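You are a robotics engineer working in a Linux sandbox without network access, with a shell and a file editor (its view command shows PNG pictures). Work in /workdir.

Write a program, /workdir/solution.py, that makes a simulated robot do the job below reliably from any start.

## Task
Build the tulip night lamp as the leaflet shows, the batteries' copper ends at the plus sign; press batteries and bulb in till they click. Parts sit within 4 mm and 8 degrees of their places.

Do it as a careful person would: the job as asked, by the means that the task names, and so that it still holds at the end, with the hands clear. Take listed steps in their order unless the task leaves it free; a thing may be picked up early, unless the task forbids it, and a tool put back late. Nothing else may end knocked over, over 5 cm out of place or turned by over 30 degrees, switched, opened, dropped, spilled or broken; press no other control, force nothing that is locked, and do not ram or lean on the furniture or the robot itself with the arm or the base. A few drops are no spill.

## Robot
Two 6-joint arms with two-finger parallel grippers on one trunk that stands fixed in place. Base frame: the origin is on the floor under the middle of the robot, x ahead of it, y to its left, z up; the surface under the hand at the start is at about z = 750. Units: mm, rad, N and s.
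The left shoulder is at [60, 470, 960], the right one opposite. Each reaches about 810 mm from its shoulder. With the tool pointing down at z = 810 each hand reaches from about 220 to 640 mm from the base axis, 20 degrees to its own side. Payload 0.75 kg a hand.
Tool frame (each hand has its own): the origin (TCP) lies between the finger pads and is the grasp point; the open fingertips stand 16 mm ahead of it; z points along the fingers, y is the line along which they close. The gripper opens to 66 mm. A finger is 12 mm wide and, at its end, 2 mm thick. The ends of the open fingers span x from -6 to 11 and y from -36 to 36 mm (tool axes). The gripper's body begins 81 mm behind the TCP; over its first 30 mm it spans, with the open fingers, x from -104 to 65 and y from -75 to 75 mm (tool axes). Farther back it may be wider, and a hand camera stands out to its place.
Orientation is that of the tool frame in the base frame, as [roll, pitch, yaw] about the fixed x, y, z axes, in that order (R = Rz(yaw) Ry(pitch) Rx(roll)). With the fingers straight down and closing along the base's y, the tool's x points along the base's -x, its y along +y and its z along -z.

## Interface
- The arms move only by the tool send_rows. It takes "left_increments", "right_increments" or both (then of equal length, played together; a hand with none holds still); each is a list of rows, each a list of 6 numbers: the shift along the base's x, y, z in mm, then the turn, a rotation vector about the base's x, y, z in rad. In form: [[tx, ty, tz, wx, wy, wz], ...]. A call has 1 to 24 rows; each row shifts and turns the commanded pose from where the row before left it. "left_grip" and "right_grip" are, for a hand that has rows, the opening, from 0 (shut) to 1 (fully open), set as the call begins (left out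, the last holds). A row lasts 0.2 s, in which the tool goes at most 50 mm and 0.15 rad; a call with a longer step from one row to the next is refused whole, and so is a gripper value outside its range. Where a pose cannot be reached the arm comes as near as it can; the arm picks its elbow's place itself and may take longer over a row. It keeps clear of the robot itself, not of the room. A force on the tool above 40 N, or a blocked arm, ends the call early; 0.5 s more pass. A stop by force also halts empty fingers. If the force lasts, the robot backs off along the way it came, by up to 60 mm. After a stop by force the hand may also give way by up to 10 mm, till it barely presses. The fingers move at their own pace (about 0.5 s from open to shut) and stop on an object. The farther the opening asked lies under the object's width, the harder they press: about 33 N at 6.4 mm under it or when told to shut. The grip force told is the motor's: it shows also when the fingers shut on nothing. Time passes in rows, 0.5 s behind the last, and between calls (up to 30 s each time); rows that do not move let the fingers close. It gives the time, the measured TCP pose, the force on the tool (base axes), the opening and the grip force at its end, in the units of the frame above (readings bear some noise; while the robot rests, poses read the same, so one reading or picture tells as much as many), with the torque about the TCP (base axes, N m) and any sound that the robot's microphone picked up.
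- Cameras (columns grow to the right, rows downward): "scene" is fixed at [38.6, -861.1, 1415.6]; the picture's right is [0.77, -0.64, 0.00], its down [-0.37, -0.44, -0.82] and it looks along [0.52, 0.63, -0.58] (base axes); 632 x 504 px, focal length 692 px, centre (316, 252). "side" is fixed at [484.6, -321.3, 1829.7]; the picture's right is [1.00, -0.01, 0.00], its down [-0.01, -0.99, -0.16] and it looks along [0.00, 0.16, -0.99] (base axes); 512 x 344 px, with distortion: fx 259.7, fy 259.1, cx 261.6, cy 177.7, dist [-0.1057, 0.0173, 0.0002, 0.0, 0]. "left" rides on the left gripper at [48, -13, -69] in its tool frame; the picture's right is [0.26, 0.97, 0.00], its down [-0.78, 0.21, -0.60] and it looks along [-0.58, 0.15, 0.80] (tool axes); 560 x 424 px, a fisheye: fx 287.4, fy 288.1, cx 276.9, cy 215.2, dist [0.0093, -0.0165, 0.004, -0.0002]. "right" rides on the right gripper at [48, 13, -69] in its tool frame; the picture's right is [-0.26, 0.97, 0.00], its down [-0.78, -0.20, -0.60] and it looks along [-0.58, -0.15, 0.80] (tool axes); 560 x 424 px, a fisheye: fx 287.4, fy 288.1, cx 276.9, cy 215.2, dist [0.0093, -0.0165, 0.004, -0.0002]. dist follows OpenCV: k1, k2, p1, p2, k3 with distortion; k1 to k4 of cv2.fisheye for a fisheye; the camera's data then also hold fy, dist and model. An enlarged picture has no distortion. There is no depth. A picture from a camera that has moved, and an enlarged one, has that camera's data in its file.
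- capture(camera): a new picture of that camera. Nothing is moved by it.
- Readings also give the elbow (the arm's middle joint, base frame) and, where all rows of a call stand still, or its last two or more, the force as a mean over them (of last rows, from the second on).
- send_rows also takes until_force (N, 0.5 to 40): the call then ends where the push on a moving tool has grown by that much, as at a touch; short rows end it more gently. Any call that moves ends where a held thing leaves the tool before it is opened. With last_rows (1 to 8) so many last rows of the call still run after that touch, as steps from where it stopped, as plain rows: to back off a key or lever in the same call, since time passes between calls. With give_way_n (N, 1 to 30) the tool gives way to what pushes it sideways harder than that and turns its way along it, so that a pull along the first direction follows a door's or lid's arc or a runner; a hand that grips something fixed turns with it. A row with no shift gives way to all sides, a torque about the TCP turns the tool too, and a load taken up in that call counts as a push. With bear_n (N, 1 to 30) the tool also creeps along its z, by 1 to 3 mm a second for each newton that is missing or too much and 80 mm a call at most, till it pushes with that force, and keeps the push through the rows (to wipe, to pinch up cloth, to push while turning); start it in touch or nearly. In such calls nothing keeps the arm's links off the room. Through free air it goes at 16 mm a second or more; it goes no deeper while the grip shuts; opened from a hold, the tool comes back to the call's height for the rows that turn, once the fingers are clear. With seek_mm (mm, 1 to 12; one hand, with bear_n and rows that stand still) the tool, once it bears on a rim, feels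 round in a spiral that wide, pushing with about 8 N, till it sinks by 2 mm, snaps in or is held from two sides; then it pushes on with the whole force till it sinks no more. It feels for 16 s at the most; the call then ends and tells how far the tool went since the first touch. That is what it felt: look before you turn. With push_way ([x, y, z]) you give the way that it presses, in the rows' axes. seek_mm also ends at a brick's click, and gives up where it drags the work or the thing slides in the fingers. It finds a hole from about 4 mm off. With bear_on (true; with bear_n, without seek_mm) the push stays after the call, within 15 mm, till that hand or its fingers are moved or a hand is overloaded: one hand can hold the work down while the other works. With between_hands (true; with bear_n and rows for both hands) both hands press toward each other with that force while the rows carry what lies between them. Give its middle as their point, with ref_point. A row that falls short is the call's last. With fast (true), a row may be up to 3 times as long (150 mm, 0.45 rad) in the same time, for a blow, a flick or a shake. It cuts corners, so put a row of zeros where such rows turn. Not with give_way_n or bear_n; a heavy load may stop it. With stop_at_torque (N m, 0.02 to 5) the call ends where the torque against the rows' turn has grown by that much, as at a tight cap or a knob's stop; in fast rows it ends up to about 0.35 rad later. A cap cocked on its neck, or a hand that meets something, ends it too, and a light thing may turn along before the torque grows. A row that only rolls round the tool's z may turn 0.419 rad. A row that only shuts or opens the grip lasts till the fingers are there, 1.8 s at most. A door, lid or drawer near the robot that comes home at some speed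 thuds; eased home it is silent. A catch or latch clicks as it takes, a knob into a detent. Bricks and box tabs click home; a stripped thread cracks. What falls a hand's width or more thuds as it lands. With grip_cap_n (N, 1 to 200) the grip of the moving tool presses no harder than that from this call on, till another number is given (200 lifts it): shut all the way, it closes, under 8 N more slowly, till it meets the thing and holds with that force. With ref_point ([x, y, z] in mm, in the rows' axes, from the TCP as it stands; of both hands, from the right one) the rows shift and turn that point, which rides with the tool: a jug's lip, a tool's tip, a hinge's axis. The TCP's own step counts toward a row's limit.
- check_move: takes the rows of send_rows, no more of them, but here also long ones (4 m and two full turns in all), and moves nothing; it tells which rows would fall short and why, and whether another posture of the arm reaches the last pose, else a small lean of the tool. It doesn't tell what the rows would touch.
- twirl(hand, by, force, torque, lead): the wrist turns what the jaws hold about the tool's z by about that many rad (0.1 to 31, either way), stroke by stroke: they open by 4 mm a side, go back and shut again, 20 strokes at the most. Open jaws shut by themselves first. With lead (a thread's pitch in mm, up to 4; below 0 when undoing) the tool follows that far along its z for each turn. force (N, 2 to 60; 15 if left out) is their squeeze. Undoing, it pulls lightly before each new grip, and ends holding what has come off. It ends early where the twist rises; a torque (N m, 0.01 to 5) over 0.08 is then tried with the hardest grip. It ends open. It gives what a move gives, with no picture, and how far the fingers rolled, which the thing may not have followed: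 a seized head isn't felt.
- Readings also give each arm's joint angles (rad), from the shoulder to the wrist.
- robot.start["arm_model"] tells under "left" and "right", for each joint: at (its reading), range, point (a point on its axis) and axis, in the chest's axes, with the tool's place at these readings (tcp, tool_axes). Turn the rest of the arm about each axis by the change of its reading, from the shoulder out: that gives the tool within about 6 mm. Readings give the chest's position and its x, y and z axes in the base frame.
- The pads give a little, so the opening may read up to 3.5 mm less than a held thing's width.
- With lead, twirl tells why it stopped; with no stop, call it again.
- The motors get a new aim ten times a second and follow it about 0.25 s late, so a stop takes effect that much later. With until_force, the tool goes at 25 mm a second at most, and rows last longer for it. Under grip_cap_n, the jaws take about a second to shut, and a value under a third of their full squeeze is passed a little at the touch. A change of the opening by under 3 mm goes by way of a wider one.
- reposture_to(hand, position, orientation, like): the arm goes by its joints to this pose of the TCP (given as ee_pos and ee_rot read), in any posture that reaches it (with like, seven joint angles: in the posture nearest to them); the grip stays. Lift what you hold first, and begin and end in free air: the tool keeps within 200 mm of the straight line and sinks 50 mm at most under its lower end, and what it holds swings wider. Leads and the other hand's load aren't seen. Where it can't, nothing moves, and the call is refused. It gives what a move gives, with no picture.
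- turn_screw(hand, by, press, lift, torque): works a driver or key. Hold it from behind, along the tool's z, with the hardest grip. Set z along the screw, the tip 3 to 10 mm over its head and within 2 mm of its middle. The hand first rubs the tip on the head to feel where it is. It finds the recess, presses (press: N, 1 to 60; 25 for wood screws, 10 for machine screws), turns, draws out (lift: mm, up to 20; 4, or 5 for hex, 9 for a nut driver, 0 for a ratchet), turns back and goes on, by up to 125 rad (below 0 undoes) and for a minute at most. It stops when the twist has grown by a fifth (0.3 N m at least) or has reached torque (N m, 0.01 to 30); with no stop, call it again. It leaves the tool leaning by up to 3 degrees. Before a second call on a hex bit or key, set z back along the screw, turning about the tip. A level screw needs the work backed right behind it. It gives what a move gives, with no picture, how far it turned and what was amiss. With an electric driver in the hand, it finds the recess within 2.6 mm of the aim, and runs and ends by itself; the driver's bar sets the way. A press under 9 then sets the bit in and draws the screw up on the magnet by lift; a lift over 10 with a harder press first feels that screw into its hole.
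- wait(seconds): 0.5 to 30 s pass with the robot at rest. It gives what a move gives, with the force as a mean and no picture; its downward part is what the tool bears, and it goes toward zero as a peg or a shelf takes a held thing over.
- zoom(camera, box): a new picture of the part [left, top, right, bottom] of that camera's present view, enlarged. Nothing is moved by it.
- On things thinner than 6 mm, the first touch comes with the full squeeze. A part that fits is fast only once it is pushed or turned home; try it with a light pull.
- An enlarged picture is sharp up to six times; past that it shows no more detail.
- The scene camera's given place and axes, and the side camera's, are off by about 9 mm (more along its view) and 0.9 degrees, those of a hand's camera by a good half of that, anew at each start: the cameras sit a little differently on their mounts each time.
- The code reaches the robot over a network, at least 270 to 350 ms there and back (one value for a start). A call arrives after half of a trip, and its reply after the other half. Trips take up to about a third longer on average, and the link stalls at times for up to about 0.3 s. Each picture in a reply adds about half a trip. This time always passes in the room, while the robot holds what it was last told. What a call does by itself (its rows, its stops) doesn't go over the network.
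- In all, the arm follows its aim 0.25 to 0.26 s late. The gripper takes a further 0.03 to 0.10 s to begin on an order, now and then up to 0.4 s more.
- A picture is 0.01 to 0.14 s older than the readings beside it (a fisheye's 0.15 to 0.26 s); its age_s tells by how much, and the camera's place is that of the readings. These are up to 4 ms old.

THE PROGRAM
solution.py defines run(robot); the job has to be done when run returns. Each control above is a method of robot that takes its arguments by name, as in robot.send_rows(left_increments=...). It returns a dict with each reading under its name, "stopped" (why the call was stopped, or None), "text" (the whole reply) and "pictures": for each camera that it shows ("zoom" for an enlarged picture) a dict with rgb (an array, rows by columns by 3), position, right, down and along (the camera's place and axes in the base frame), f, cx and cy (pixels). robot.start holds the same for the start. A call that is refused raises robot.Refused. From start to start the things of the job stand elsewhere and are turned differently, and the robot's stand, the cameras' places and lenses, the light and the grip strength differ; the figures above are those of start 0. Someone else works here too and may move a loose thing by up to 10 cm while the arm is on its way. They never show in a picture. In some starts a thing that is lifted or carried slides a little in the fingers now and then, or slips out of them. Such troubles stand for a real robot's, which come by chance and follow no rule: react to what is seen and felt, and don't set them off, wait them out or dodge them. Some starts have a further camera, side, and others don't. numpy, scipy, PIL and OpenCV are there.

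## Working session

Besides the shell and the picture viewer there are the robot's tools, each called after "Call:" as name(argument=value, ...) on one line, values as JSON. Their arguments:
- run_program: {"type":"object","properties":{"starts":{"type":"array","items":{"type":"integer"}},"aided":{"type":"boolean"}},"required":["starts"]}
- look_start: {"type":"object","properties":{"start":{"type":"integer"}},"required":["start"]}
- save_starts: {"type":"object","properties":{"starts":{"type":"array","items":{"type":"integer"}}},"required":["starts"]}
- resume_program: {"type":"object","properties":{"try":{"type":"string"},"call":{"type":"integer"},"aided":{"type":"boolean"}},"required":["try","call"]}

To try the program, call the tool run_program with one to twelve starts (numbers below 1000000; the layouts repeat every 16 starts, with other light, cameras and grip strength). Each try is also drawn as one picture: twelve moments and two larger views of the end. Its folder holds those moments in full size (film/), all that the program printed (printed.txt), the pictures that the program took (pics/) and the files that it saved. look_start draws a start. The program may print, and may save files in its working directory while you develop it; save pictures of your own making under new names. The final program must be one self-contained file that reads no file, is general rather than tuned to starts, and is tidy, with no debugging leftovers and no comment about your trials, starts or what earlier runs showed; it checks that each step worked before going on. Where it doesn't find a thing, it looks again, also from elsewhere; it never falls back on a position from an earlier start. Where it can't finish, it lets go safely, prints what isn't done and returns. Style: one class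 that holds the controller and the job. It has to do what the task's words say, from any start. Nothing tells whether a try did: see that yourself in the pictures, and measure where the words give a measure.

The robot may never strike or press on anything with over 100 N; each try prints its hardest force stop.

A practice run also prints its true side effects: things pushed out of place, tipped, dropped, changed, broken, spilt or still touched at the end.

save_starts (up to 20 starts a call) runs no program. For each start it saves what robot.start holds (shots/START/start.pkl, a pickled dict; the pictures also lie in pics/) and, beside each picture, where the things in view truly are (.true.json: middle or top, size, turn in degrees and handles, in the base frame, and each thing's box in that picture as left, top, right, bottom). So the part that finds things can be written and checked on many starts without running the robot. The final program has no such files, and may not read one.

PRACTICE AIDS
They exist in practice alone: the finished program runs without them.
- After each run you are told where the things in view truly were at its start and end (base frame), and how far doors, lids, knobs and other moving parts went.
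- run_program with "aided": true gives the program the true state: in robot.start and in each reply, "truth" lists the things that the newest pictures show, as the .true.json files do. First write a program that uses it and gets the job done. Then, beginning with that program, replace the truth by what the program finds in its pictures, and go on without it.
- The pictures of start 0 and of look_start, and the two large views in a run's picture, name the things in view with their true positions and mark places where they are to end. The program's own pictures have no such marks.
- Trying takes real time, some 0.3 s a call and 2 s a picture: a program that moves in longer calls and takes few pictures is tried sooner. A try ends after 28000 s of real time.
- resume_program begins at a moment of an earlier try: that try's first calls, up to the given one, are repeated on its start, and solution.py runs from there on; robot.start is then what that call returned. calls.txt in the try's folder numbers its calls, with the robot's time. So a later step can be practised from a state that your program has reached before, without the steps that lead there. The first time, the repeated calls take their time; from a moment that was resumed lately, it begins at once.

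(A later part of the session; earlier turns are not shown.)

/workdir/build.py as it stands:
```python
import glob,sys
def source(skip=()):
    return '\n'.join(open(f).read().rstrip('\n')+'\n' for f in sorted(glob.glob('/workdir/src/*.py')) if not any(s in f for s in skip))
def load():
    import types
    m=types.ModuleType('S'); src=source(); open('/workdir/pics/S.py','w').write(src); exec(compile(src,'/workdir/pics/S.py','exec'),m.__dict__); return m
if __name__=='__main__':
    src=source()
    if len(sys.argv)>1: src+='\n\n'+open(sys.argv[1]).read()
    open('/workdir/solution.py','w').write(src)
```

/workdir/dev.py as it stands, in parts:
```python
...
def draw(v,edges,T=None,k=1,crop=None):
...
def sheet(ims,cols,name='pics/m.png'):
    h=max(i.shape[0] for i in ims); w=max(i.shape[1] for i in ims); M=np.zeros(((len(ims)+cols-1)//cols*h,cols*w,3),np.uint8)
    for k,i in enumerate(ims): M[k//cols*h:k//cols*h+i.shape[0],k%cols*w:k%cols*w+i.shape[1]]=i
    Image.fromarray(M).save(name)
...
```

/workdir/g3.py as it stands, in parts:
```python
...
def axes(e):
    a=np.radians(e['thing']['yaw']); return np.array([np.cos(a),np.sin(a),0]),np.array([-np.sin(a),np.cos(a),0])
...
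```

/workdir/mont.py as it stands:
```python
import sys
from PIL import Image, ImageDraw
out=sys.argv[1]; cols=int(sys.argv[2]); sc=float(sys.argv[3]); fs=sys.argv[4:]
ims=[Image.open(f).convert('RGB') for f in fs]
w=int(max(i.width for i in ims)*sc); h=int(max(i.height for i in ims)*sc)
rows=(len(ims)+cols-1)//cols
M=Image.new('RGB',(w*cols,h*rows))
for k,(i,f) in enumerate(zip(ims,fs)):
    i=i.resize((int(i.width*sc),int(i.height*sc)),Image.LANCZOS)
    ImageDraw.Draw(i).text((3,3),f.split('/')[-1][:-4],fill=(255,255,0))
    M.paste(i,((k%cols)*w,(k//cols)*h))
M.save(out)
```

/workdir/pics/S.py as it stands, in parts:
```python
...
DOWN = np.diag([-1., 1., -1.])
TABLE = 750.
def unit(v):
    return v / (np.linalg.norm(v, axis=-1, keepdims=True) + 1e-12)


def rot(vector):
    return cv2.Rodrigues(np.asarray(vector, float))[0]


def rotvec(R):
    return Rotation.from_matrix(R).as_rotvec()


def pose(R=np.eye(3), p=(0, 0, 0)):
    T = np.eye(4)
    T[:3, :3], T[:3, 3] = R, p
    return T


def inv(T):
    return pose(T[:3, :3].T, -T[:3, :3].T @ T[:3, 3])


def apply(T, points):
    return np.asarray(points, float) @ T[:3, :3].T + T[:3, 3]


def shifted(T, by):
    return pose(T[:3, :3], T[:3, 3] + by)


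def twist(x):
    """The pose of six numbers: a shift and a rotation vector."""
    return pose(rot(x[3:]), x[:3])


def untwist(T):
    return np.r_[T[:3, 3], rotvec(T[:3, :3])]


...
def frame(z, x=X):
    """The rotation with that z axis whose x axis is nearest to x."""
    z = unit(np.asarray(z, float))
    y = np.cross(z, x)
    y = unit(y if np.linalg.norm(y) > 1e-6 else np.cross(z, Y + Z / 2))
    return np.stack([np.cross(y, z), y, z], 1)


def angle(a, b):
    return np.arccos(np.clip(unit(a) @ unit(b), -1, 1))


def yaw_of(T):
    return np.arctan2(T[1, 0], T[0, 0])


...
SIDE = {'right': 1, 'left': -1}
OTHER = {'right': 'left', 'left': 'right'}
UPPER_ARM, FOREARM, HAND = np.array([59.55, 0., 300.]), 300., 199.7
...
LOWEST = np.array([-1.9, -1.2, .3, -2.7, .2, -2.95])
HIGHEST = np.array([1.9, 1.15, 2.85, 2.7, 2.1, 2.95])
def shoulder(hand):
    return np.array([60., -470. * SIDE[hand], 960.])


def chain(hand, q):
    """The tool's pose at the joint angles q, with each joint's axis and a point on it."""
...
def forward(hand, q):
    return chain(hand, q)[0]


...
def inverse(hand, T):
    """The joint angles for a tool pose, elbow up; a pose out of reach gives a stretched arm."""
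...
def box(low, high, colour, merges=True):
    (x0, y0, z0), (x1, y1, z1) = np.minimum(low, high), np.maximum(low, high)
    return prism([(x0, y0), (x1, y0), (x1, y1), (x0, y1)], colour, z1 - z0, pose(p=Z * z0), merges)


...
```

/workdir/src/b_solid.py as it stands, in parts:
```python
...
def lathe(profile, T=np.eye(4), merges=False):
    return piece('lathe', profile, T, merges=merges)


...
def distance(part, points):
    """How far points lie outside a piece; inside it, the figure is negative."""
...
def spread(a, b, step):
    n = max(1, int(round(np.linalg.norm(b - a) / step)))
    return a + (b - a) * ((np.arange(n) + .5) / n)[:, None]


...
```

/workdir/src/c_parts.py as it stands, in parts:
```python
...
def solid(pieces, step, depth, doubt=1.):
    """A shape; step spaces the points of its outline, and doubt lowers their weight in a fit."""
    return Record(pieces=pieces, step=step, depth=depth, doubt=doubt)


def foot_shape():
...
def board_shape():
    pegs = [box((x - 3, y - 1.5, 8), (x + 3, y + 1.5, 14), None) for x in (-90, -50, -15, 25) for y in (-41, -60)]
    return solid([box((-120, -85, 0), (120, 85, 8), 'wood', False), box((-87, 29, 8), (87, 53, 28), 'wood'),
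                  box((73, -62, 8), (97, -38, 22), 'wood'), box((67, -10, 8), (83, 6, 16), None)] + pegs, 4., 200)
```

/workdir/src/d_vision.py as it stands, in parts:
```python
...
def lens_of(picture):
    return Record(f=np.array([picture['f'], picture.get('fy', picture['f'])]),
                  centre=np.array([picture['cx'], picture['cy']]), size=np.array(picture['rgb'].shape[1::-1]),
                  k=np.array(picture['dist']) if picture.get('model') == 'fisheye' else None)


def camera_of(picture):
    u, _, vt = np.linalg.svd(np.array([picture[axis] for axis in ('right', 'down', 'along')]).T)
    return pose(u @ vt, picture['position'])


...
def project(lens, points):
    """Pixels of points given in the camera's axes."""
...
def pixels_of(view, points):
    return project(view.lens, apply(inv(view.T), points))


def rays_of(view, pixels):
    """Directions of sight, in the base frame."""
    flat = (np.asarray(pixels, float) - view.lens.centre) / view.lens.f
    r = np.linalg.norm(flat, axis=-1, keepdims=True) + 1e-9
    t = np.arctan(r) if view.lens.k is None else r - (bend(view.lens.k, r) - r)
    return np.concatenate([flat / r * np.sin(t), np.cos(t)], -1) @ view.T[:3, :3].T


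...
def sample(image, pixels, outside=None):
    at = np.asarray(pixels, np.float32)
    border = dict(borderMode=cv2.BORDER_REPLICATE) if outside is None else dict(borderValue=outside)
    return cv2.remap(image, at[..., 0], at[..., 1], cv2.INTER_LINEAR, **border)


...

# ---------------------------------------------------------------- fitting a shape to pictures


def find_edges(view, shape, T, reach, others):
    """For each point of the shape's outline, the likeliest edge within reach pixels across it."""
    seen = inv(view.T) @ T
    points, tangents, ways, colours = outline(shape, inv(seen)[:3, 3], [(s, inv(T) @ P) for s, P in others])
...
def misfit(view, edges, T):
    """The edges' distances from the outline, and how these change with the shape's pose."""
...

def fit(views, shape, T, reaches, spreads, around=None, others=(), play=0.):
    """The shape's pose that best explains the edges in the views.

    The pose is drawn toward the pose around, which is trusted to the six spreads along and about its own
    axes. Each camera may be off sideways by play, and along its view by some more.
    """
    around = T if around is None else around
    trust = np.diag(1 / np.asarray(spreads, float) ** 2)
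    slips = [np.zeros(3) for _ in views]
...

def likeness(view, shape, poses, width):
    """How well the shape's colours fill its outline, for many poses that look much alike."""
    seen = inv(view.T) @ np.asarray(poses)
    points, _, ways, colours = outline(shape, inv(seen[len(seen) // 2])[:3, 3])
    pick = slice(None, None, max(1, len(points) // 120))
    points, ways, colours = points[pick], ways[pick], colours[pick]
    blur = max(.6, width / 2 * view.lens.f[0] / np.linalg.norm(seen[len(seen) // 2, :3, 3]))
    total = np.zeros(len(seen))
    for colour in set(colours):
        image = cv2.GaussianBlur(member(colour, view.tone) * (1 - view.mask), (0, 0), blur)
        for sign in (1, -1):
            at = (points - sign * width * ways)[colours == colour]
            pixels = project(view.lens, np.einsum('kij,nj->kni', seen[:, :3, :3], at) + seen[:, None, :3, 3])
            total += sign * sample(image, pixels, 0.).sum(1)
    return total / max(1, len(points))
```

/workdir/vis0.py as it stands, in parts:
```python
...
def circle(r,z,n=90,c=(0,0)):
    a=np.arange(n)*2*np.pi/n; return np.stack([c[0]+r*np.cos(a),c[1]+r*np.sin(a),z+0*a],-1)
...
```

View /workdir/pics/m.png

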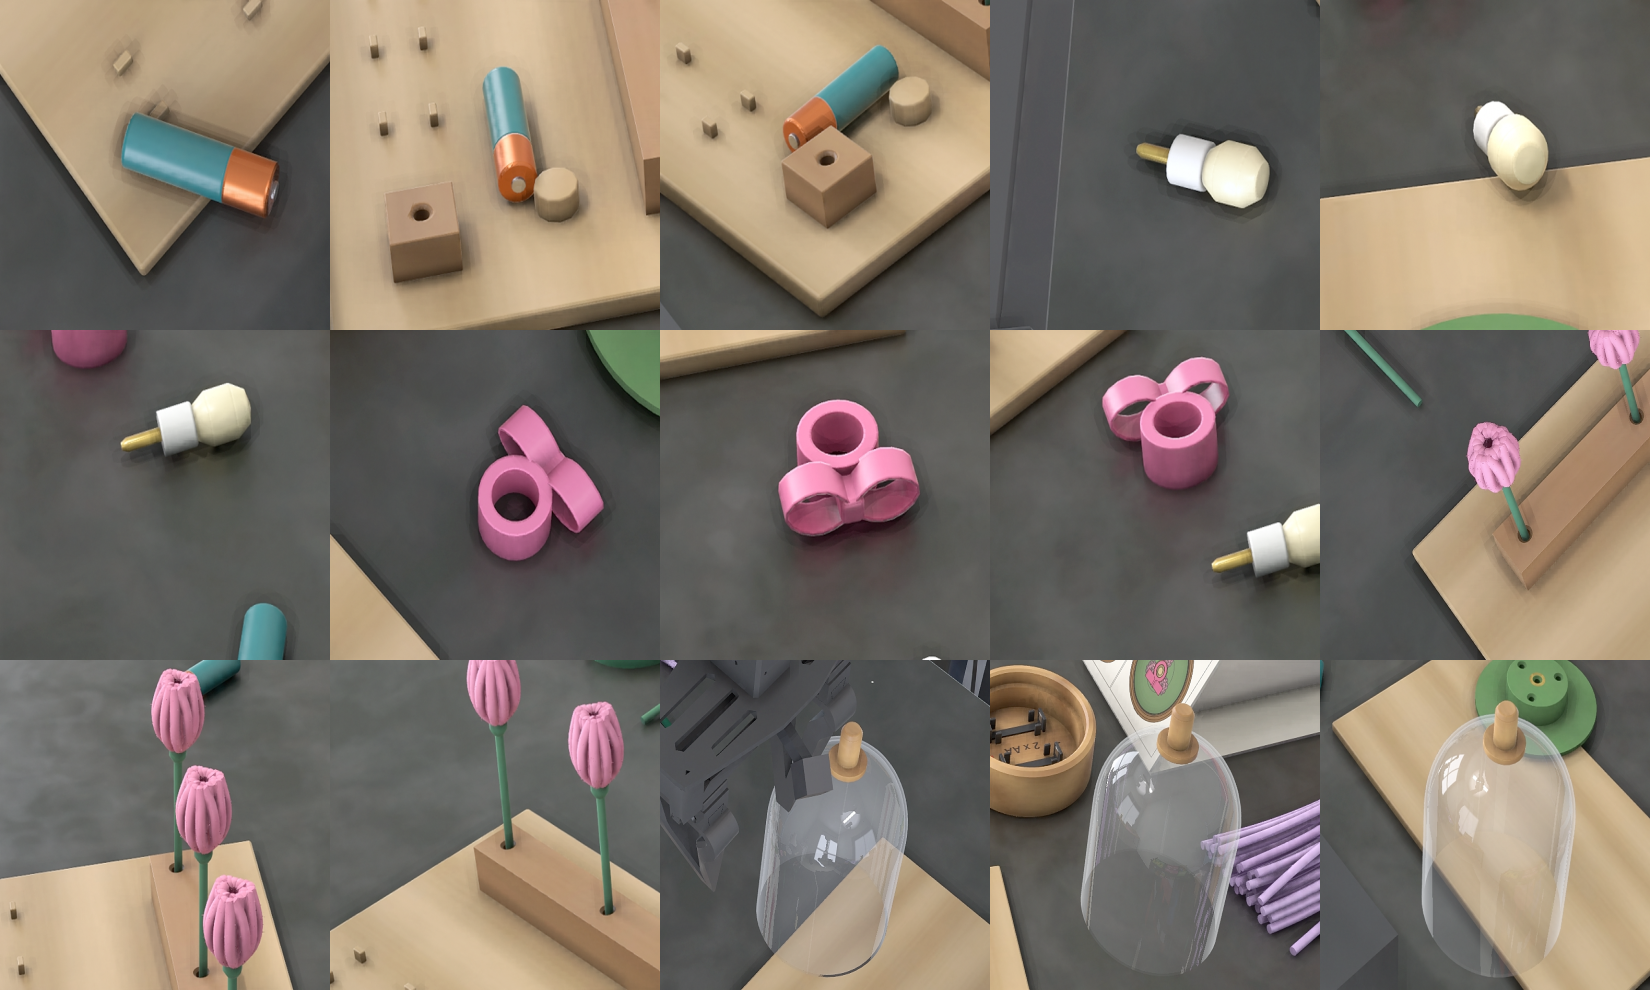

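```bash
cd /workdir && python3 - <<'EOF'
s=open('src/d_vision.py').read()
a=s.index('def fit('); b=s.index('def likeness(')
s=s[:a]+'''def coarser(view, point, grain):
    """The view with pixels no finer than grain mm at the point; its own grain is told."""
    own = np.linalg.norm(point - view.T[:3, 3]) / view.lens.f[0]
    k = min(1., own / grain)
    tone, mask = (cv2.resize(image, None, fx=k, fy=k, interpolation=cv2.INTER_AREA)
                  for image in (view.tone, view.mask))
    lens = Record(f=view.lens.f * k, centre=(view.lens.centre + .5) * k - .5, k=view.lens.k)
    return Record(lens=lens, T=view.T, tone=tone, mask=mask, grain=own / k)


def fit(views, shape, T, error, spreads, around=None, others=(), play=0.):
    """The shape's pose that best explains the edges in the views, from a pose T that is up to error mm off.

    The pose is drawn toward the pose around, which is trusted to the six spreads along and about its own
    axes. Each camera may be off sideways by play, and along its view by some more.
    """
    around = T if around is None else around
    trust = np.diag(1 / np.asarray(spreads, float) ** 2)
    slips = [np.zeros(3) for _ in views]
    for reach in [error, *np.geomspace(error, FINEST, 2 + int(1.6 * np.log(error / FINEST))), FINEST]:
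        scaled = [coarser(view, T[:3, 3], reach / 4) for view in views]
        found = [find_edges(view, shape, shifted(T, slip), max(2.5, reach / view.grain), others)
                 for view, slip in zip(scaled, slips)]
        for width in (2.5, 1.5, 1.):
            off = inv(around) @ T
            B = np.kron(np.eye(2), off[:3, :3])
            seen, pull, parts = np.zeros((6, 6)), -B.T @ trust @ untwist(off), {}
            for i, (view, edges) in enumerate(zip(scaled, found)):
                if edges is None:
                    continue
                r, J = misfit(view, edges, shifted(T, slips[i]))
                edges.good = (abs(r) < max(1.3, .45 / view.grain)) & (edges.worth > .07)
                w = np.minimum(3 * edges.worth, 1) / (1 + (r / width) ** 2) ** 2 / shape.doubt
                H, b = J.T @ (J * w[:, None]), J.T @ (w * (r + J[:, :3] @ T[:3, :3].T @ slips[i]))
                if play:
                    sight = apply(inv(T), view.T[:3, 3])
                    loose = play ** 2 * np.eye(3) + .008 ** 2 * np.outer(sight, sight)
                    gain = np.linalg.inv(H[:3, :3] + np.linalg.inv(loose))
                    parts[i] = gain @ b[:3], gain @ H[:3]
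                    H, b = H - H[:, :3] @ parts[i][1], b - H[:, :3] @ parts[i][0]
                seen, pull = seen + H, pull + b
            step = np.linalg.solve(seen + B.T @ trust @ B, pull)
            for i, (start, rate) in parts.items():
                slips[i] = T[:3, :3] @ (start - rate @ step)
            T = T @ twist(step)
    shares = [0. if e is None else e.good.mean() for e in found]
    counts = [0 if e is None else int(e.good.sum()) for e in found]
    return Record(T=T, shares=shares, share=shares[0], count=counts[0], seen=seen, edges=found, slips=slips)


'''+s[b:]
s=s.replace("fitting a shape to pictures\n\n\n","fitting a shape to pictures\n\nFINEST = .7\n\n\n")
s=s.replace("centre=np.array([picture['cx'], picture['cy']]), size=np.array(picture['rgb'].shape[1::-1]),","centre=np.array([picture['cx'], picture['cy']]),")
open('src/d_vision.py','w').write(s)
EOF
cat >> src/c_parts.py <<'EOF'


def deck_shape():
    return solid([lathe([(0, 0, 'green'), (56, 0, 'green'), (56, 4, 'green'), (27.8, 4, 'green'), (27.8, 24, 'green'),
                         (0, 24, None)])], 2., 120)


def battery_shape():
    return solid([lathe([(0, -25, 'teal'), (7, -25, 'teal'), (7, 9, 'copper'), (7, 24, 'copper'), (0, 24, None)])], 1., 55)


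def bulb_shape():
    return solid([lathe([(0, 0, 'gold'), (1.75, 2, 'gold'), (1.75, 13, 'white'), (6.5, 13, 'white'), (6.5, 25, 'cream'),
                         (8, 33, 'cream'), (8, 38, 'cream'), (4.5, 46, 'cream'), (0, 46, None)])], 1., 50)


def tulip_shape():
    return solid([lathe([(0, 0, 'stem'), (2, 0, 'stem'), (2, 70, 'pink'), (13, 88, 'pink'), (8, 105, 'pink'), (0, 105, None)])], 1., 110)


def dome_shape():
    return solid([lathe([(0, 0, None), (55.5, 0, 'any'), (55.5, 100, 'any'), (15, 144, 'wood'), (8, 144, 'wood'), (8, 168, 'wood'), (0, 168, None)])], 2., 200)


def ring_shape():
    return solid([lathe([(8.3, 0, 'pink'), (12.5, 0, 'pink'), (12.5, 15, 'pink'), (8.3, 15, 'pink')]), box((-22, -22.5, 0), (22, -12.5, 15), 'pink')], 1., 50)


SHAPES = {'foot': foot_shape(), 'board': board_shape(), 'deck': deck_shape(), 'battery': battery_shape(),
          'bulb': bulb_shape(), 'tulip': tulip_shape(), 'dome': dome_shape(), 'ring': ring_shape(),
          'stand': solid([box((-300, -560, 0), (190, 560, 835), None)], 0, 0)}
EOF
cat > src/e_reach.py <<'EOF'

# ---------------------------------------------------------------- the gripper and the room around it

OPEN = 66.
FINGER = [np.array([(-6, 0, 16), (11, 0, 16), (11, 3, 16), (-6, 3, 16), (-30, 4, -54), (20, 2, -40), (20, 22, -40),
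                    (-20, 22, -54)], float),
          np.array([(x, y, z) for x, z in ((15, -36), (27, -41), (29, -48), (22, -58), (20, -66), (-28, -66), (-28, -54))
                    for y in (2, 24)], float)]


def blend(points, count):
    """Points along all straight lines between the given ones."""
    share = np.linspace(0, 1, count)[:, None, None, None]
    return (points[:, None] * share + points[None] * (1 - share)).reshape(-1, points.shape[1])


def finger_mask(lens, mount, gap, size):
    """The pixels of a hand's camera that its fingers or its lens's rim cover."""
    mask = np.ones(size, np.uint8)
    cv2.circle(mask, tuple(int(c) for c in lens.centre), 296, 0, -1)
    for corners, side in product(FINGER, (-1, 1)):
        pixels = project(lens, apply(inv(mount), blend((corners + Y * gap / 2) * (1, side, 1), 7)))
        cv2.fillConvexPoly(mask, cv2.convexHull(np.round(pixels).astype(np.int32)), 1)
    return cv2.dilate(mask, np.ones((5, 5), np.uint8)).astype(np.float32)


@lru_cache
def gripper(gap):
    """Balls (x, y, z, radius) that fill the gripper, in the tool's axes."""
    finger = [(x, gap / 2 + 1 + (16 - z) * .2, z, 1 + (16 - z) * .2) for z in (15, 12, 8, 2, -6, -16, -30, -46, -62)
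              for x in np.linspace(-5 - (16 - z) * .15, 9, 4 if z > 0 else 2)]
    body = [(0, y, -98, 24) for y in (-54, -27, 0, 27, 54)] + [(x, y, -104, 24) for x in (-82, -48) for y in (-8, 8)]
    body += [(46, y, -84, 22) for y in (-10, 10)] + [(0, 0, z, 44) for z in (-130, -165, -200)]
    return np.vstack([finger, np.array(finger) * (1, -1, 1, 1), body])


def arm_balls(hand, q, balls):
    """The tool's balls and those of the forearm, in the base frame."""
    T, _, points = chain(hand, q)
    forearm = np.c_[np.linspace(points[3], points[2], 6)[1:], np.full(5, 42)]
    return np.vstack([np.c_[apply(T, balls[:, :3]), balls[:, 3]], forearm])


def room(balls, things, floor=TABLE, enough=40.):
    """For each set of balls, the least gap to the floor and the things."""
    gaps = np.minimum(balls[..., 2] - balls[..., 3] - floor, enough)
    for thing in things:
        local = apply(inv(thing.T), balls[..., :3])
        for part in SHAPES[thing.kind].pieces:
            near = np.linalg.norm(local - part.centre, axis=-1) - balls[..., 3] - part.radius < gaps
            gaps[near] = np.minimum(gaps[near], distance(part, local[near]) - balls[near, 3])
    return gaps.min(-1)


def strain(hand, T):
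    """The joint angles for a tool pose and how awkward they are; over 50 means out of reach."""
    q = inverse(hand, T)
    stretch = np.linalg.norm(T[:3, 3] - HAND * T[:3, 2] - shoulder(hand))
    slack = np.minimum(q - LOWEST, HIGHEST - q)
    if stretch > 596 or slack.min() < 0:
        return q, 100.
    return q, (max(0, stretch - 555) / 25) ** 2 + (np.maximum(0, 1 - slack / .35) ** 2).sum() * 2 + .05 * q[3:] @ (q[3:] * (2, 0, 1))


def dead_band(hand, q):
    """How far each joint's aim runs ahead of it before it moves."""
    T, _, points = chain(hand, q)
    lever = np.hypot(*(points[3] + 80 * T[:3, 2] - shoulder(hand))[:2])
    return np.array([2.4, 6.5 + lever / 65, 6, 3.8, 4, 2.6]) / 1000


def between(A, B, share):
    return pose(rot(rotvec(B[:3, :3] @ A[:3, :3].T) * share) @ A[:3, :3], A[:3, 3] + (B[:3, 3] - A[:3, 3]) * share)


def sweep(hand, vias, step):
    """Joint angles through the vias, setting off and stopping gently, with at most step mm from one to the next."""
    path = []
    for a, b in zip(vias, vias[1:]):
        poses = [forward(hand, q) for q in np.linspace(a, b, 7)]
        length = 6 * max(np.linalg.norm(untwist(inv(A) @ B) * [1, 1, 1, 260, 260, 260]) for A, B in zip(poses, poses[1:]))
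        count = int(np.ceil(length / step)) + 2 * (length > .1)
        pace = np.minimum(np.minimum(np.arange(count), np.arange(count)[::-1]) + 1, 3)
        path += [a + (b - a) * share for share in np.cumsum(pace) / max(1, pace.sum())]
    return path
EOF
cat > src/f_job.py <<'EOF'

# ---------------------------------------------------------------- the job

ERROR_SPREADS = np.array([.012, .012, .012, .05, .05, .05, 4, 4, 4, .01, .01, .01])


class LampBuilder:
    """Moves the arms, keeps track of the things on the table and builds the lamp."""

    def __init__(self, robot):
        self.robot = robot
        self.arms = {hand: Record(slack=np.zeros(6), error=np.zeros(12), held=None) for hand in SIDE}
        self.things = [Record(kind='stand', T=np.eye(4))]
        self.floor = 945.
        self.sightings = []
        self.random = np.random.default_rng(0)
        self.read(robot.start)
        for hand, arm in self.arms.items():
            picture = robot.start['pictures'][hand]
            arm.lens, arm.size = lens_of(picture), picture['rgb'].shape[:2]
            arm.mount = inv(forward(hand, arm.q)) @ camera_of(picture)

    # ------------------------------------------------------------ moving

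    def read(self, reply):
        self.reply = reply
        for hand, arm in self.arms.items():
            R = Rotation.from_euler('xyz', reply[hand + '_ee_rot']).as_matrix()
            arm.q, arm.gap = inverse(hand, pose(R, reply[hand + '_ee_pos'])), reply[hand + '_finger_gap']

    def joints(self, hand):
        return self.arms[hand].q + self.arms[hand].error[:6]

    def tool(self, hand):
        return forward(hand, self.joints(hand))

    def mount(self, hand):
        return self.arms[hand].mount @ twist(self.arms[hand].error[6:])

    def send(self, hand, rows, **options):
        """Plays rows on one arm; gives the reason if they were stopped."""
        for first in range(0, len(rows), 24):
            self.read(self.robot.send_rows(**{hand + '_increments': np.round(rows[first:first + 24], 5).tolist()},
                                           **options))
            if self.reply['stopped']:
                return self.reply['stopped']
        return None

    def follow(self, hand, path, **options):
        """Runs through joint angles; each joint's aim leads by its dead band, so that it does not stick."""
        arm = self.arms[hand]
        q, aim, rows = arm.q, forward(hand, arm.q + arm.slack), []
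        for goal in np.array(path) - arm.error[:6]:
            moves = abs(goal - q) > 5e-4
            arm.slack = np.where(moves, np.sign(goal - q) * dead_band(hand, goal), arm.slack)
            q, before = np.where(moves, goal, q), aim
            aim = forward(hand, q + arm.slack)
            row = np.r_[aim[:3, 3] - before[:3, 3], rotvec(aim[:3, :3] @ before[:3, :3].T)]
            count = int(max(np.linalg.norm(row[:3]) / 48, np.linalg.norm(row[3:]) / .145)) + 1
            rows += [row / count] * count
        return self.send(hand, rows + [np.zeros(6)], **options)

    def slide(self, hand, goal, step=8., **options):
        """Moves the tool along a straight line."""
        start = self.tool(hand)
        count = int(np.linalg.norm(untwist(inv(start) @ goal) * [1, 1, 1, 200, 200, 200]) / step) + 1
        return self.follow(hand, [inverse(hand, between(start, goal, k / count)) for k in range(1, count + 1)], **options)

    def settle(self, hand, goal, within=.6, point=(0, 0, 0)):
        """Corrects the tool's pose in free air until a point that rides with it is where the goal puts it."""
        for _ in range(5):
            now = self.tool(hand)
            if (np.linalg.norm(apply(now, point) - apply(goal, point)) < within
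                    and np.linalg.norm(untwist(inv(now) @ goal)[3:]) < within / 60):
                return
            self.slide(hand, goal)

    def balls(self, hand, gap=None):
        return gripper(round(self.arms[hand].gap if gap is None else gap))

    def clearance(self, hand, postures, floor):
        """For each posture, the least gap between the arm with its load and everything else."""
        other = OTHER[hand]
        own = np.array([arm_balls(hand, q, self.balls(hand)) for q in postures])
        theirs = arm_balls(other, self.joints(other), self.balls(other))
        own_large, theirs = own[:, own[0, :, 3] > 4], theirs[theirs[:, 3] > 4]
        apart = np.linalg.norm(own_large[:, :, None, :3] - theirs[:, :3], axis=3) - own_large[:, :, None, 3] - theirs[:, 3]
        things = [thing for thing in self.things if thing is not self.arms[hand].held]
        return np.minimum(room(own, things, floor), apart.min((1, 2)) - 25)

    def raised(self, hand, q, level):
        """The posture with the tool lifted to a level, and drawn in as far as that takes."""
        T = forward(hand, q)
        if T[2, 3] >= level:
            return q
        inward = unit((shoulder(hand) - T[:3, 3]) * (1, 1, 0))
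        for back in range(0, 200, 10):
            lifted, cost = strain(hand, shifted(T, Z * (level - T[2, 3]) + inward * back))
            if cost < 50:
                break
        return np.clip(lifted, LOWEST, HIGHEST)

    def travel(self, hand, goal):
        """Goes to a posture through free air, by the lowest way that keeps clear."""
        start, routes = self.joints(hand), []
        ends = self.clearance(hand, [start, goal], self.floor)
        for level in range(790, 1200, 25):
            path = sweep(hand, [start, self.raised(hand, start, level), self.raised(hand, goal, level), goal], 28)
            if not path:
                return
            places = np.array([forward(hand, q)[:3, 3] for q in path])
            wanted = np.minimum(25, np.minimum(*(end - 2 + .15 * np.linalg.norm(places - forward(hand, q)[:3, 3], axis=1)
                                                 for end, q in zip(ends, (start, goal)))))
            routes.append((min(0, (self.clearance(hand, path, self.floor) - wanted).min()), -level, path))
            if routes[-1][0] == 0:
                break
        self.follow(hand, max(routes)[2])

    def grip(self, hand, gap, **options):
        return self.send(hand, np.zeros((3, 6)), **{hand + '_grip': float(np.clip(gap / OPEN, 0, 1))}, **options)

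    # ------------------------------------------------------------ looking

    def look(self, hand, point=None, radius=None):
        """A view from a hand's camera: the whole of it, or enlarged on a ball around the point."""
        arm = self.arms[hand]
        view = Record(hand=hand, q=arm.q, lens=arm.lens, T=self.tool(hand) @ self.mount(hand),
                      mask=finger_mask(arm.lens, self.mount(hand), arm.gap, arm.size))
        if point is None:
            picture = self.robot.capture(camera=hand)['pictures'][hand]
        else:
            half = np.clip(arm.lens.f[0] * np.arctan2(radius, np.linalg.norm(point - view.T[:3, 3])), 40, 200)
            centre = np.clip(pixels_of(view, point), half, np.array(arm.size[::-1]) - half)
            box_ = [int(c) for c in np.r_[centre - half, centre + half]]
            picture = self.robot.zoom(camera=hand, box=box_)['pictures']['zoom']
            view.lens = lens_of(picture)
            grid = np.stack(np.meshgrid(*(np.arange(n) for n in picture['rgb'].shape[1::-1])), -1)
            view.mask = sample(view.mask, project(arm.lens, rays_of(view, grid) @ view.T[:3, :3]), 1.)
        view.tone = cv2.GaussianBlur(picture['rgb'].astype(np.float32), (0, 0), .6)
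        return view

    def vantages(self, hand, point, near, far, aside=0.):
        """Free postures from which the camera sees the point past the fingers, each with its strain and its ray."""
        mount, found = self.mount(hand), []
        heading = np.arctan2(*(point - shoulder(hand))[1::-1])
        low, high = np.array([(-2.6, 2.6), (-.5, 1.), (-.4, .4), (-aside, aside), (-.4 - aside / 4, -.35), (near, far)]).T
        for yaw, tilt, lean, across, down, reach in self.random.uniform(low, high, (700, 6)):
            R = rot(Z * (heading + yaw)) @ rot([lean, -tilt, 0]) @ DOWN
            ray = R @ mount[:3, :3] @ unit(np.array([across, down, 1]))
            q, cost = strain(hand, pose(R, point - reach * ray - R @ mount[:3, 3]))
            if cost < 50:
                found.append(Record(q=q, cost=cost, ray=ray, reach=reach))
        gaps = self.clearance(hand, [v.q for v in found], self.floor) if found else []
        return [v for v, gap in zip(found, gaps) if gap > 20]

    # ------------------------------------------------------------ calibration

    def mismatch(self, sighting, error, T):
        camera = forward(sighting.hand, sighting.q + error[:6]) @ self.arms[sighting.hand].mount @ twist(error[6:])
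        return sighting.weight @ untwist(inv(camera @ sighting.seen) @ T)

    def adjust(self):
        """Solves for both arms' joint offsets and camera mounts, and the landmarks' places, from all sightings."""
        marks = list({id(s.mark): s.mark for s in self.sightings}.values())

        def unpack(x):
            places = {id(mark): pose(rot(Z * yaw), (a, b, TABLE)) for mark, (a, b, yaw) in zip(marks, x[24:].reshape(-1, 3))}
            return dict(zip(SIDE, x[:24].reshape(2, 12) * ERROR_SPREADS)), places

        def residuals(x):
            errors, places = unpack(x)
            return np.concatenate([x[:24]] + [self.mismatch(s, errors[s.hand], places[id(s.mark)]) for s in self.sightings])

        start = [self.arms[hand].error / ERROR_SPREADS for hand in SIDE] + [np.r_[m.T[:2, 3], yaw_of(m.T)] for m in marks]
        errors, places = unpack(least_squares(residuals, np.concatenate(start), x_scale='jac', loss='soft_l1',
                                              f_scale=2, max_nfev=12).x)
        for hand in SIDE:
            self.arms[hand].error = errors[hand]
        for mark in marks:
            mark.T = places[id(mark)]

    def note_sighting(self, view, mark, result):
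        noise = np.linalg.inv(result.seen / 8 + 1e-6 * np.eye(6)) + np.diag([.4] * 3 + [.003] * 3) ** 2
        self.sightings.append(Record(hand=view.hand, q=view.q, mark=mark, seen=inv(view.T) @ result.T,
                                     weight=np.linalg.cholesky(np.linalg.inv(noise)).T))
        self.adjust()

    def sensitivity(self, hand, q, T):
        """How a sighting of a landmark at T changes with each of the arm's errors and with the landmark's place."""
        error = self.arms[hand].error
        seen = inv(forward(hand, q + error[:6]) @ self.mount(hand)) @ T
        sighting = Record(hand=hand, q=q, seen=seen, weight=np.diag([2.] * 3 + [200.] * 3))
        return np.array([self.mismatch(sighting, error + d * ERROR_SPREADS * 1e-3, T) * 1e3 for d in np.eye(12)]
                        + [sighting.weight[i] * size for i, size in ((0, 100), (1, 100), (5, 1))]).T

    def calibrate(self, hand, mark, count):
        """Looks at a landmark from the postures that tell most about the arm's errors."""
        shape = SHAPES[mark.kind]
        radius = shape.pieces[0].radius
        for _ in range(count):
            known = np.eye(15) + sum(J.T @ J for J in [np.zeros((6, 15))] + [self.sensitivity(hand, s.q, mark.T) for s in self.sightings if s.hand == hand])
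            doubt = np.linalg.inv(known)
            options = [v for v in self.vantages(hand, mark.T[:3, 3], 2 * radius + 70, 2 * radius + 200, .5) if v.ray[2] < -.6 and v.cost < 3]
            for v in options:
                J = self.sensitivity(hand, v.q - self.arms[hand].error[:6], mark.T)
                v.spread = J @ doubt @ J.T
                v.worth = np.linalg.slogdet(np.eye(6) + v.spread)[1] - .4 * abs(v.q - self.joints(hand)).max()
            best = max(options, key=lambda v: v.worth)
            error = np.clip(np.sqrt(np.trace(best.spread[:3, :3])), 4, 25)
            self.travel(hand, best.q)
            view = self.look(hand, mark.T[:3, 3] + 20 * Z, radius + error)
            result = fit([view], shape, mark.T, error, [2 * error] * 3 + [error / 150] * 3)
            self.trace('cal', view, shape, result, error)
            if result.share > .5:
                self.note_sighting(view, mark, result)
EOF
cat > x1.py <<'EOF'
import pickle
np.set_printoptions(precision=2,suppress=True,linewidth=200,legacy='1.25')
KIND={'wooden lamp foot':'foot','green moss deck':'deck','pink chenille tulip':'tulip','clear dome':'dome','pink bow ring':'ring','teal battery':'battery','plug-in bulb':'bulb','tulip board':'board'}
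def slim(v): return dict(hand=v.hand,q=v.q,lens=vars(v.lens),T=v.T,tone=np.round(v.tone).astype(np.uint8),mask=v.mask>.5)
class Dev(LampBuilder):
    log=[]
    def trace(self,tag,view,shape,result,*a):
        print(tag,view.hand,'share %.2f'%result.share,result.count,'moved',untwist(inv(self.cur.T)@result.T)*[1,1,1,57,57,57],*a)
def run(robot):
    b=Dev(robot); tr=[t for t in robot.start['truth'] if t['name'] in KIND]; print([t['name'] for t in tr])
    get=lambda k:[t for t in tr if KIND[t['name']]==k]
    def mk(k): t=get(k)[0]; return Record(kind=k,T=pose(rot(Z*np.radians(t['yaw'])),[*t['centre'][:2],750]))
    foot,board=mk('foot'),mk('board'); F0=foot.T; B0=board.T
    SHAPES['leaf']=solid([box((540,-330,750),(800,230,1150),None)],0,0)
    b.things+=[foot,board,Record(kind='leaf',T=np.eye(4))]
    park={'left':pose(rot(Z*-.6)@DOWN,[280,380,1060]),'right':pose(rot(Z*.6)@DOWN,[280,-400,1060])}
    b.travel('left',inverse('left',park['left']))
    b.cur=foot; b.calibrate('right',foot,9); b.cur=board; b.calibrate('right',board,2)
    b.travel('right',inverse('right',park['right']))
    b.calibrate('left',board,8); b.cur=foot; b.calibrate('left',foot,3)
    for h in SIDE: print(h,b.arms[h].error*([57.3]*6+[1]*3+[57.3]*3))
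    for s in b.sightings: print(s.hand,s.mark.kind,b.mismatch(s,b.arms[s.hand].error,s.mark.T))
    print('foot',untwist(inv(F0)@foot.T),'board',untwist(inv(B0)@board.T))
    b.travel('left',inverse('left',park['left']))
    for t in tr:
        if KIND[t['name']] in('tulip','dome'): b.things.append(Record(kind=KIND[t['name']],T=pose(p=[*t['centre'][:2],t['foot_top_z'][0]])))
    b.floor=800; out=[]; cur='right'
    for k,R,d in (('foot',75,170),('deck',65,160),('dome',100,260),('ring',30,130),('bulb',30,130),('battery',32,130),('tulip',60,170)):
        t=get(k)[0]; c=np.array(t['centre']); h='right' if c[1]<20 else 'left'
        if h!=cur: b.travel(cur,inverse(cur,park[cur])); cur=h
        V=[v for v in b.vantages(h,c,d,d*1.4)+b.vantages(h,c,d,d*1.4) if v.cost<3]; used=[]
        for n in range(5):
            v=max(V,key=lambda v:min([angle(v.ray,u) for u in used],default=v.ray[2])-.05*v.cost); used.append(v.ray)
            b.travel(h,v.q); e0=untwist(inv(b.tool(h))@forward(h,v.q))[:3]
            out.append(dict(kind=k,truth=t,view=slim(b.look(h,c,R)))); print(k,h,v.ray,'miss',e0)
    b.travel(cur,inverse(cur,park[cur]))
    G=pose(rot(Z*1.2)@DOWN,[300,-60,960]); b.travel('right',inverse('right',G))
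    for gap in (66,20):
        b.grip('right',gap)
        for yaw in (0,1.57):
            P=pose(rot(Z*yaw)@DOWN,[300,-60,960]); b.travel('right',inverse('right',P)); c=apply(b.tool('right'),[0,0,-50])
            V=b.vantages('left',c,280,380)+b.vantages('left',c,280,380); v=min(V,key=lambda v:angle(v.ray,-Y)+.05*v.cost); b.travel('left',v.q)
            out.append(dict(kind='gripper',gap=b.arms['right'].gap,tool=b.tool('right'),view=slim(b.look('left',c,120))))
    b.travel('left',inverse('left',park['left']))
    for h in SIDE:
        P=pose(rot(Z*SIDE[h]*1.2)@DOWN,apply(board.T,[0,-20,120])); P=pose(rot(Z*SIDE[h]*1.2)@DOWN,apply(board.T,[SIDE[h]*40,-20,150])); b.travel(h,inverse(h,P))
        for gap in (66,30,14):
            b.grip(h,gap); out.append(dict(kind='own',gap=b.arms[h].gap,mount=b.mount(h),view=slim(b.look(h))))
        b.grip(h,66)
        for d in ([0,0,-20],[2,0,0],[0,2,0],[-2,0,0],[0,-2,0],[0,0,3],[0,0,-3],[0,0,-10],[0,0,15]):
            goal=shifted(b.tool(h),d); s=''
            for i in range(3): b.slide(h,goal,3); s+=str(b.tool(h)[:3,3]-goal[:3,3])
            print(h,d,s)
        b.travel(h,inverse(h,park[h]))
    pickle.dump(dict(out=out,foot=foot.T,board=board.T),open('log.pkl','wb'))
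EOF
python3 build.py x1.py && python3 -c "import solution"
```

```text
(no output)
```

Call:
run_program(starts=[4], aided=true)

```text
start 4: the program crashed; ended at 140 s after 45 calls; force stops 0; side effects: none; picture: runs/006_start4/film.png
truly, at the start (base frame, mm): wooden lamp foot middle [292.0, -141.0, 771.0], turned -162.0 degrees; green moss deck middle [282.0, -330.0, 770.0], turned 128.0 degrees; pink chenille tulip middle [356.0, 172.0, 810.0], turned -87.0 degrees; pink chenille tulip middle [360.0, 97.0, 810.0], turned -87.0 degrees; pink chenille tulip middle [364.0, 22.0, 810.0], turned -87.0 degrees; clear dome middle [300.0, -516.0, 842.0], turned -6.0 degrees; pink bow ring middle [480.0, -158.0, 757.0], turned -94.0 degrees; teal battery middle [271.0, 212.0, 765.0], turned 58.0 degrees; teal battery middle [418.0, 81.0, 762.0], turned -11.0 degrees; plug-in bulb middle [286.0, 154.0, 765.0], turned 4.0 degrees; tulip board middle [318.0, 95.0, 764.0], turned -87.0 degrees; dome board middle [317.0, -404.0, 754.0], turned -92.0 degrees; green floral tape roll middle [510.0, 345.0, 756.0], turned -90.0 degrees; night lamp leaflet middle [741.0, -47.0, 926.0], turned -89.0 degrees; pink pipe cleaner flower middle [608.0, 180.0, 769.0], turned -84.0 degrees
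truly, at the end (base frame, mm): wooden lamp foot middle [292.0, -141.0, 771.0], turned -162.0 degrees; green moss deck middle [282.0, -330.0, 770.0], turned 128.0 degrees; pink chenille tulip middle [356.0, 172.0, 810.0], turned -87.0 degrees; pink chenille tulip middle [360.0, 97.0, 810.0], turned -87.0 degrees; pink chenille tulip middle [364.0, 22.0, 810.0], turned -87.0 degrees; clear dome middle [300.0, -516.0, 842.0], turned -6.0 degrees; pink bow ring middle [480.0, -158.0, 757.0], turned -94.0 degrees; teal battery middle [271.0, 212.0, 765.0], turned 58.0 degrees; teal battery middle [418.0, 81.0, 762.0], turned -11.0 degrees; plug-in bulb middle [286.0, 154.0, 765.0], turned 4.0 degrees; dome board middle [317.0, -404.0, 754.0], turned -92.0 degrees; tulip board middle [318.0, 95.0, 764.0], turned -87.0 degrees
['wooden lamp foot', 'green moss deck', 'pink chenille tulip', 'pink chenille tulip', 'pink chenille tulip', 'clear dome', 'pink bow ring', 'teal battery', 'teal battery', 'plug-in bulb', 'tulip board']
cal right share 0.25 168 moved [ -3.51  21.98 -29.28 -13.22  -2.16  -9.42] 25.0
cal right share 0.95 572 moved [ 2.81 28.72  3.08  4.32 -1.44  3.24] 25.0
cal right share 0.79 519 moved [ 26.36   7.24 -11.23   2.76  -3.61   2.03] 25.0
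cal right share 0.14 84 moved [ -5.67   6.24 -13.51   1.95  -1.41  -0.95] 9.13243100218669
cal right share 0.19 127 moved [ -8.69   2.83 -20.88   0.62  -5.88  -1.88] 9.842983036469398
cal right share 0.25 149 moved [-13.1   -3.59 -24.55  -5.72   1.82  -0.92] 9.305294396641356
cal right share 0.11 69 moved [-3.88  5.81 -9.48  1.1  -3.38 -1.4 ] 8.520051209597177
cal right share 0.13 85 moved [-10.66   0.82 -21.33  -0.83  -3.92  -2.7 ] 9.81270602520506
cal right share 0.14 76 moved [ -4.28   3.87 -16.51   0.17  -1.75  -3.65] 8.160341828796637
cal right share 0.41 139 moved [ 7.96 -0.57 -4.24  3.26  2.92  2.32] 17.174920813541007
cal right share 0.50 175 moved [  8.91 -17.13   5.82  -1.66  -1.85   3.1 ] 19.826644509665535
cal left share 0.64 199 moved [-9.38 -0.87 -2.66  2.71 -1.06 -3.5 ] 25.0
cal left share 0.85 244 moved [ -0.36  22.01 -18.35  -3.83   0.51  -0.01] 25.0
cal left share 0.44 152 moved [-7.36 14.67 -6.83 -1.04 -2.97 -2.16] 14.232165048028248
cal left share 0.26 89 moved [ 0.45 11.56 -8.59  6.38  1.61 -2.56] 12.66196257279207
cal left share 0.31 107 moved [  1.72  19.27 -15.02   9.87  -1.89  -0.47] 12.829174106301986
cal left share 0.31 108 moved [-6.05 -4.77 11.58  2.94 -1.28 -0.21] 11.02442833682049
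cal left share 0.42 141 moved [-7.59 -6.18  2.78  1.93  7.21  6.11] 12.388097370306102
cal left share 0.47 164 moved [-4.33 12.99  1.64 -2.04 -2.43 -0.95] 14.83368908820595
Traceback (most recent call last):
  File "solution.py", line 844, in run
    b.calibrate('left',board,8); b.cur=foot; b.calibrate('left',foot,3)
                                             ~~~~~~~~~~~^^^^^^^^^^^^^^^
  File "solution.py", line 815, in calibrate
    best = max(options, key=lambda v: v.worth)
ValueError: max() iterable argument is empty
```

```bash
cd /workdir && ls runs/006_start4 && head -c 1500 runs/006_start4/calls.txt && python3 mont.py pics/m.png 6 0.5 $(ls runs/006_start4/pics/*zoom.png | head -18)
```

```text
calls.txt
film
film.png
pics
printed.txt
solution.py
1 4.9 s send_rows
2 9.6 s send_rows
3 10.0 s zoom
4 14.8 s send_rows
5 15.2 s zoom
6 22.9 s send_rows
7 26.0 s send_rows
8 26.5 s zoom
9 34.3 s send_rows
10 35.4 s send_rows
11 35.7 s zoom
12 40.5 s send_rows
13 40.8 s zoom
14 45.0 s send_rows
15 45.4 s zoom
16 50.2 s send_rows
17 50.7 s zoom
18 55.1 s send_rows
19 55.4 s zoom
20 59.5 s send_rows
21 59.9 s zoom
22 65.4 s send_rows
23 65.8 s zoom
24 71.9 s send_rows
25 72.3 s zoom
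26 78.8 s send_rows
27 81.1 s send_rows
28 88.2 s send_rows
29 89.3 s send_rows
30 89.7 s zoom
31 98.4 s send_rows
32 101.9 s send_rows
33 102.2 s zoom
34 110.3 s send_rows
35 110.7 s zoom
36 115.8 s send_rows
37 116.1 s zoom
38 120.7 s send_rows
39 121.1 s zoom
40 125.8 s send_rows
41 126.2 s zoom
42 131.7 s send_rows
43 132.1 s zoom
44 138.9 s send_rows
45 139.3 s zoom
```

View /workdir/pics/m.png

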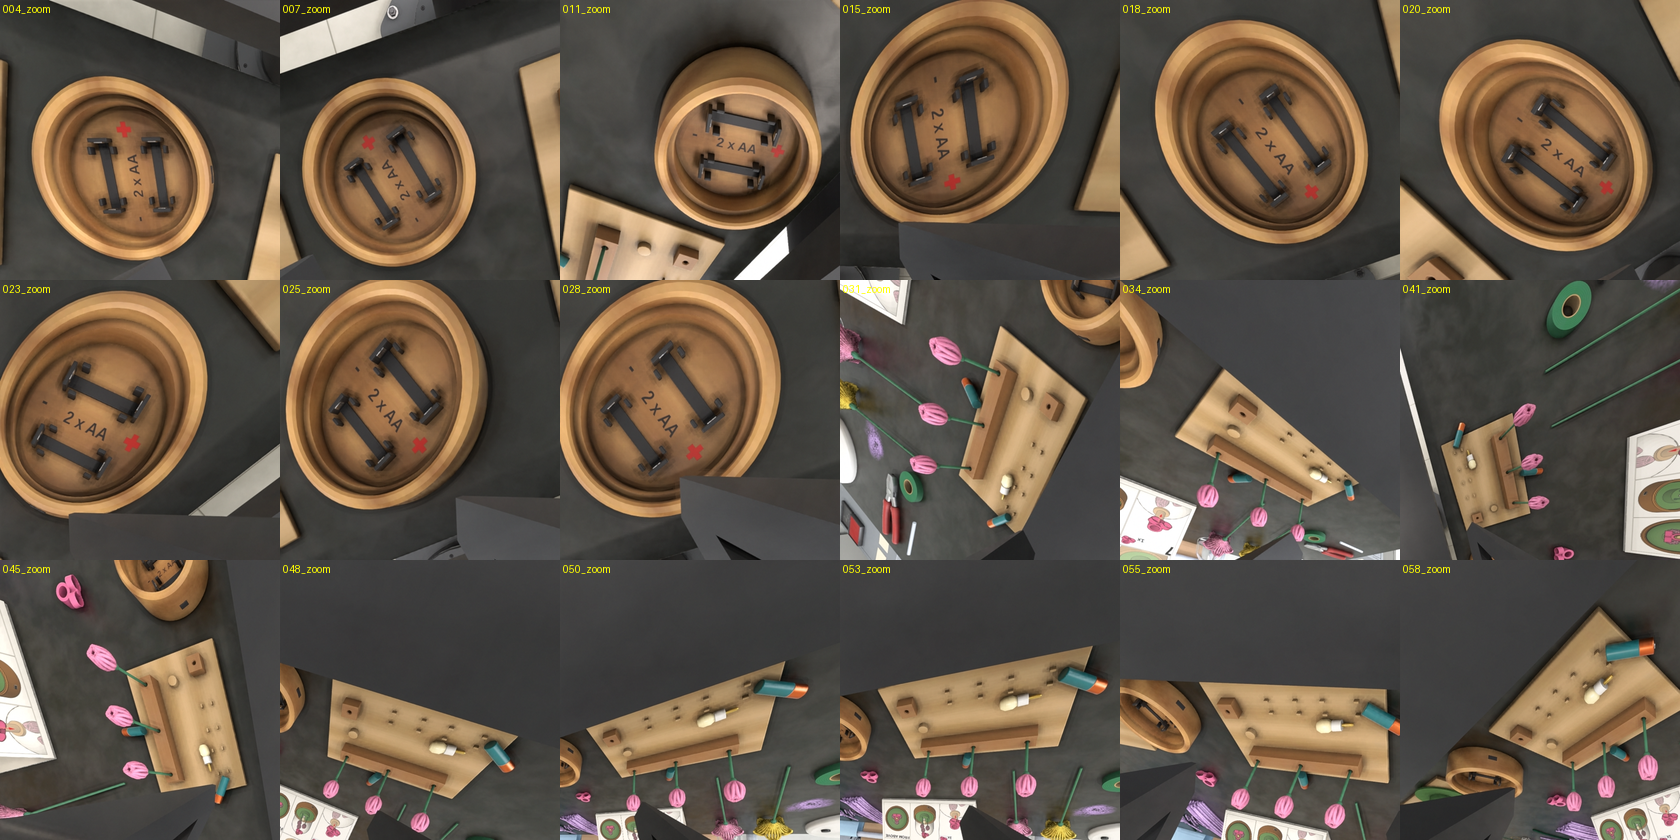

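```bash
cd /workdir && cat >> dev.py <<'EOF'

import json,glob
def loadpic(f):
    p=json.load(open(f[:-4]+'.json')); p['rgb']=np.array(Image.open(f).convert('RGB')); return p
class Fake:
    def __init__(s,start): s.start=start
def builder(start):
    return LampBuilder(Fake(pickle.load(open(f'shots/{start}/start.pkl','rb'))))
def review(b,hand,p):
    arm=b.arms[hand]; arm.q=inverse(hand,camera_of(p)@inv(arm.mount))
    class R:
        def zoom(s,**k): return dict(pictures=dict(zoom=p))
        def capture(s,**k): return dict(pictures={hand:p})
    b.robot=R(); return b.look(hand) if 'model' in p else b.look(hand,np.zeros(3),10)
def show(v,shape,T,k=1,crop=None,others=()):
    f=fit([v],shape,T,FINEST,[1e-3]*3+[1e-5]*3,others=others); return draw(v,f.edges[0],T,k,crop)
EOF
cat > a8.py <<'EOF'
from dev import *
b=builder(4); fs=sorted(glob.glob('runs/006_start4/pics/*zoom.png'))
foot=Record(kind='foot',T=pose(rot(Z*np.radians(-162)),[292,-141,750])); ims=[]
for f in fs[:9]:
    v=review(b,'right',loadpic(f)); t=time.time()
    r=fit([v],SHAPES['foot'],foot.T,25,[50]*3+[.16]*3); r2=fit([v],SHAPES['foot'],r.T,6,[50]*3+[.16]*3)
    print(r.share,r2.share,untwist(inv(foot.T)@r2.T)*[1,1,1,57,57,57],time.time()-t); ims.append(draw(v,r2.edges[0],r2.T)[::2,::2])
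    if r2.share>.8:
        b.note_sighting(v,foot,r2); print('   ',b.arms['right'].error*([57.3]*6+[1]*3+[57.3]*3),foot.T[:3,3],[b.mismatch(s,b.arms['right'].error,foot.T) for s in b.sightings][-1])
sheet(ims,5)
EOF
python3 a8.py
```

```text
0.248868778280543 0.24622356495468278 [ -3.72  20.69 -25.93 -13.92  -2.97 -10.52] 0.8175504207611084
0.9634551495016611 0.9601328903654485 [ 2.29 29.09  3.69  4.36 -1.3   3.38] 0.7722837924957275
    [ 0.02  0.2  -0.    0.97 -0.43  0.19  1.94 -2.26  1.46  0.08  0.45  0.31] [ 293.58 -156.7   750.  ] [ 0.18  0.15 -0.18 -7.16  3.02  0.05]
0.7905918057663126 0.7890743550834598 [ 26.13   5.82 -11.8    2.54  -3.6    1.82] 0.700700044631958
0.152 0.15950920245398773 [  4.91 -27.76  53.56 -25.54   9.34 -12.74] 0.6917641162872314
0.22321428571428573 0.23065476190476192 [ -8.68   5.59 -28.06 -18.13  -3.1   13.71] 0.7493259906768799
0.781437125748503 0.8870481927710844 [-3.16 22.59 -7.1   5.23 -1.77 -0.79] 0.7257027626037598
    [ 0.39 -0.44 -0.41  1.23 -0.97 -0.18  1.39  0.48  3.83 -0.21 -0.17 -1.01] [ 300.1  -154.69  750.  ] [ 0.51  0.24  3.08 -8.34  1.47  1.74]
0.9146141215106732 0.9146141215106732 [-11.28   7.53  10.42   3.8    0.47  -1.36] 0.7186574935913086
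    [-0.42  0.18 -0.81  3.28 -3.53  1.15 -0.9   2.2   1.45 -0.22 -0.43  0.04] [ 304.27 -134.95  750.  ] [-0.87  1.35  0.09 -0.11  0.18  0.19]
0.8567026194144838 0.8567026194144838 [-0.86 -1.2   1.42 -0.05  0.07  0.01] 0.6982214450836182
    [-0.   -0.18 -0.1   3.33 -3.9   1.37 -0.9   3.4   0.87 -0.06 -0.37 -0.18] [ 300.54 -134.13  750.  ] [ 0.09  0.27 -0.24  0.15 -0.43 -0.1 ]
0.9904030710172744 0.9923224568138196 [ 0.34  0.82  0.35  0.29 -0.12 -0.04] 0.6636416912078857
    [ 0.   -0.23 -0.11  3.39 -3.88  1.41 -0.99  3.51  1.4  -0.   -0.38 -0.18] [ 300.23 -133.95  750.  ] [-0.49 -1.15 -0.46 -0.52  0.16  0.2 ]
```

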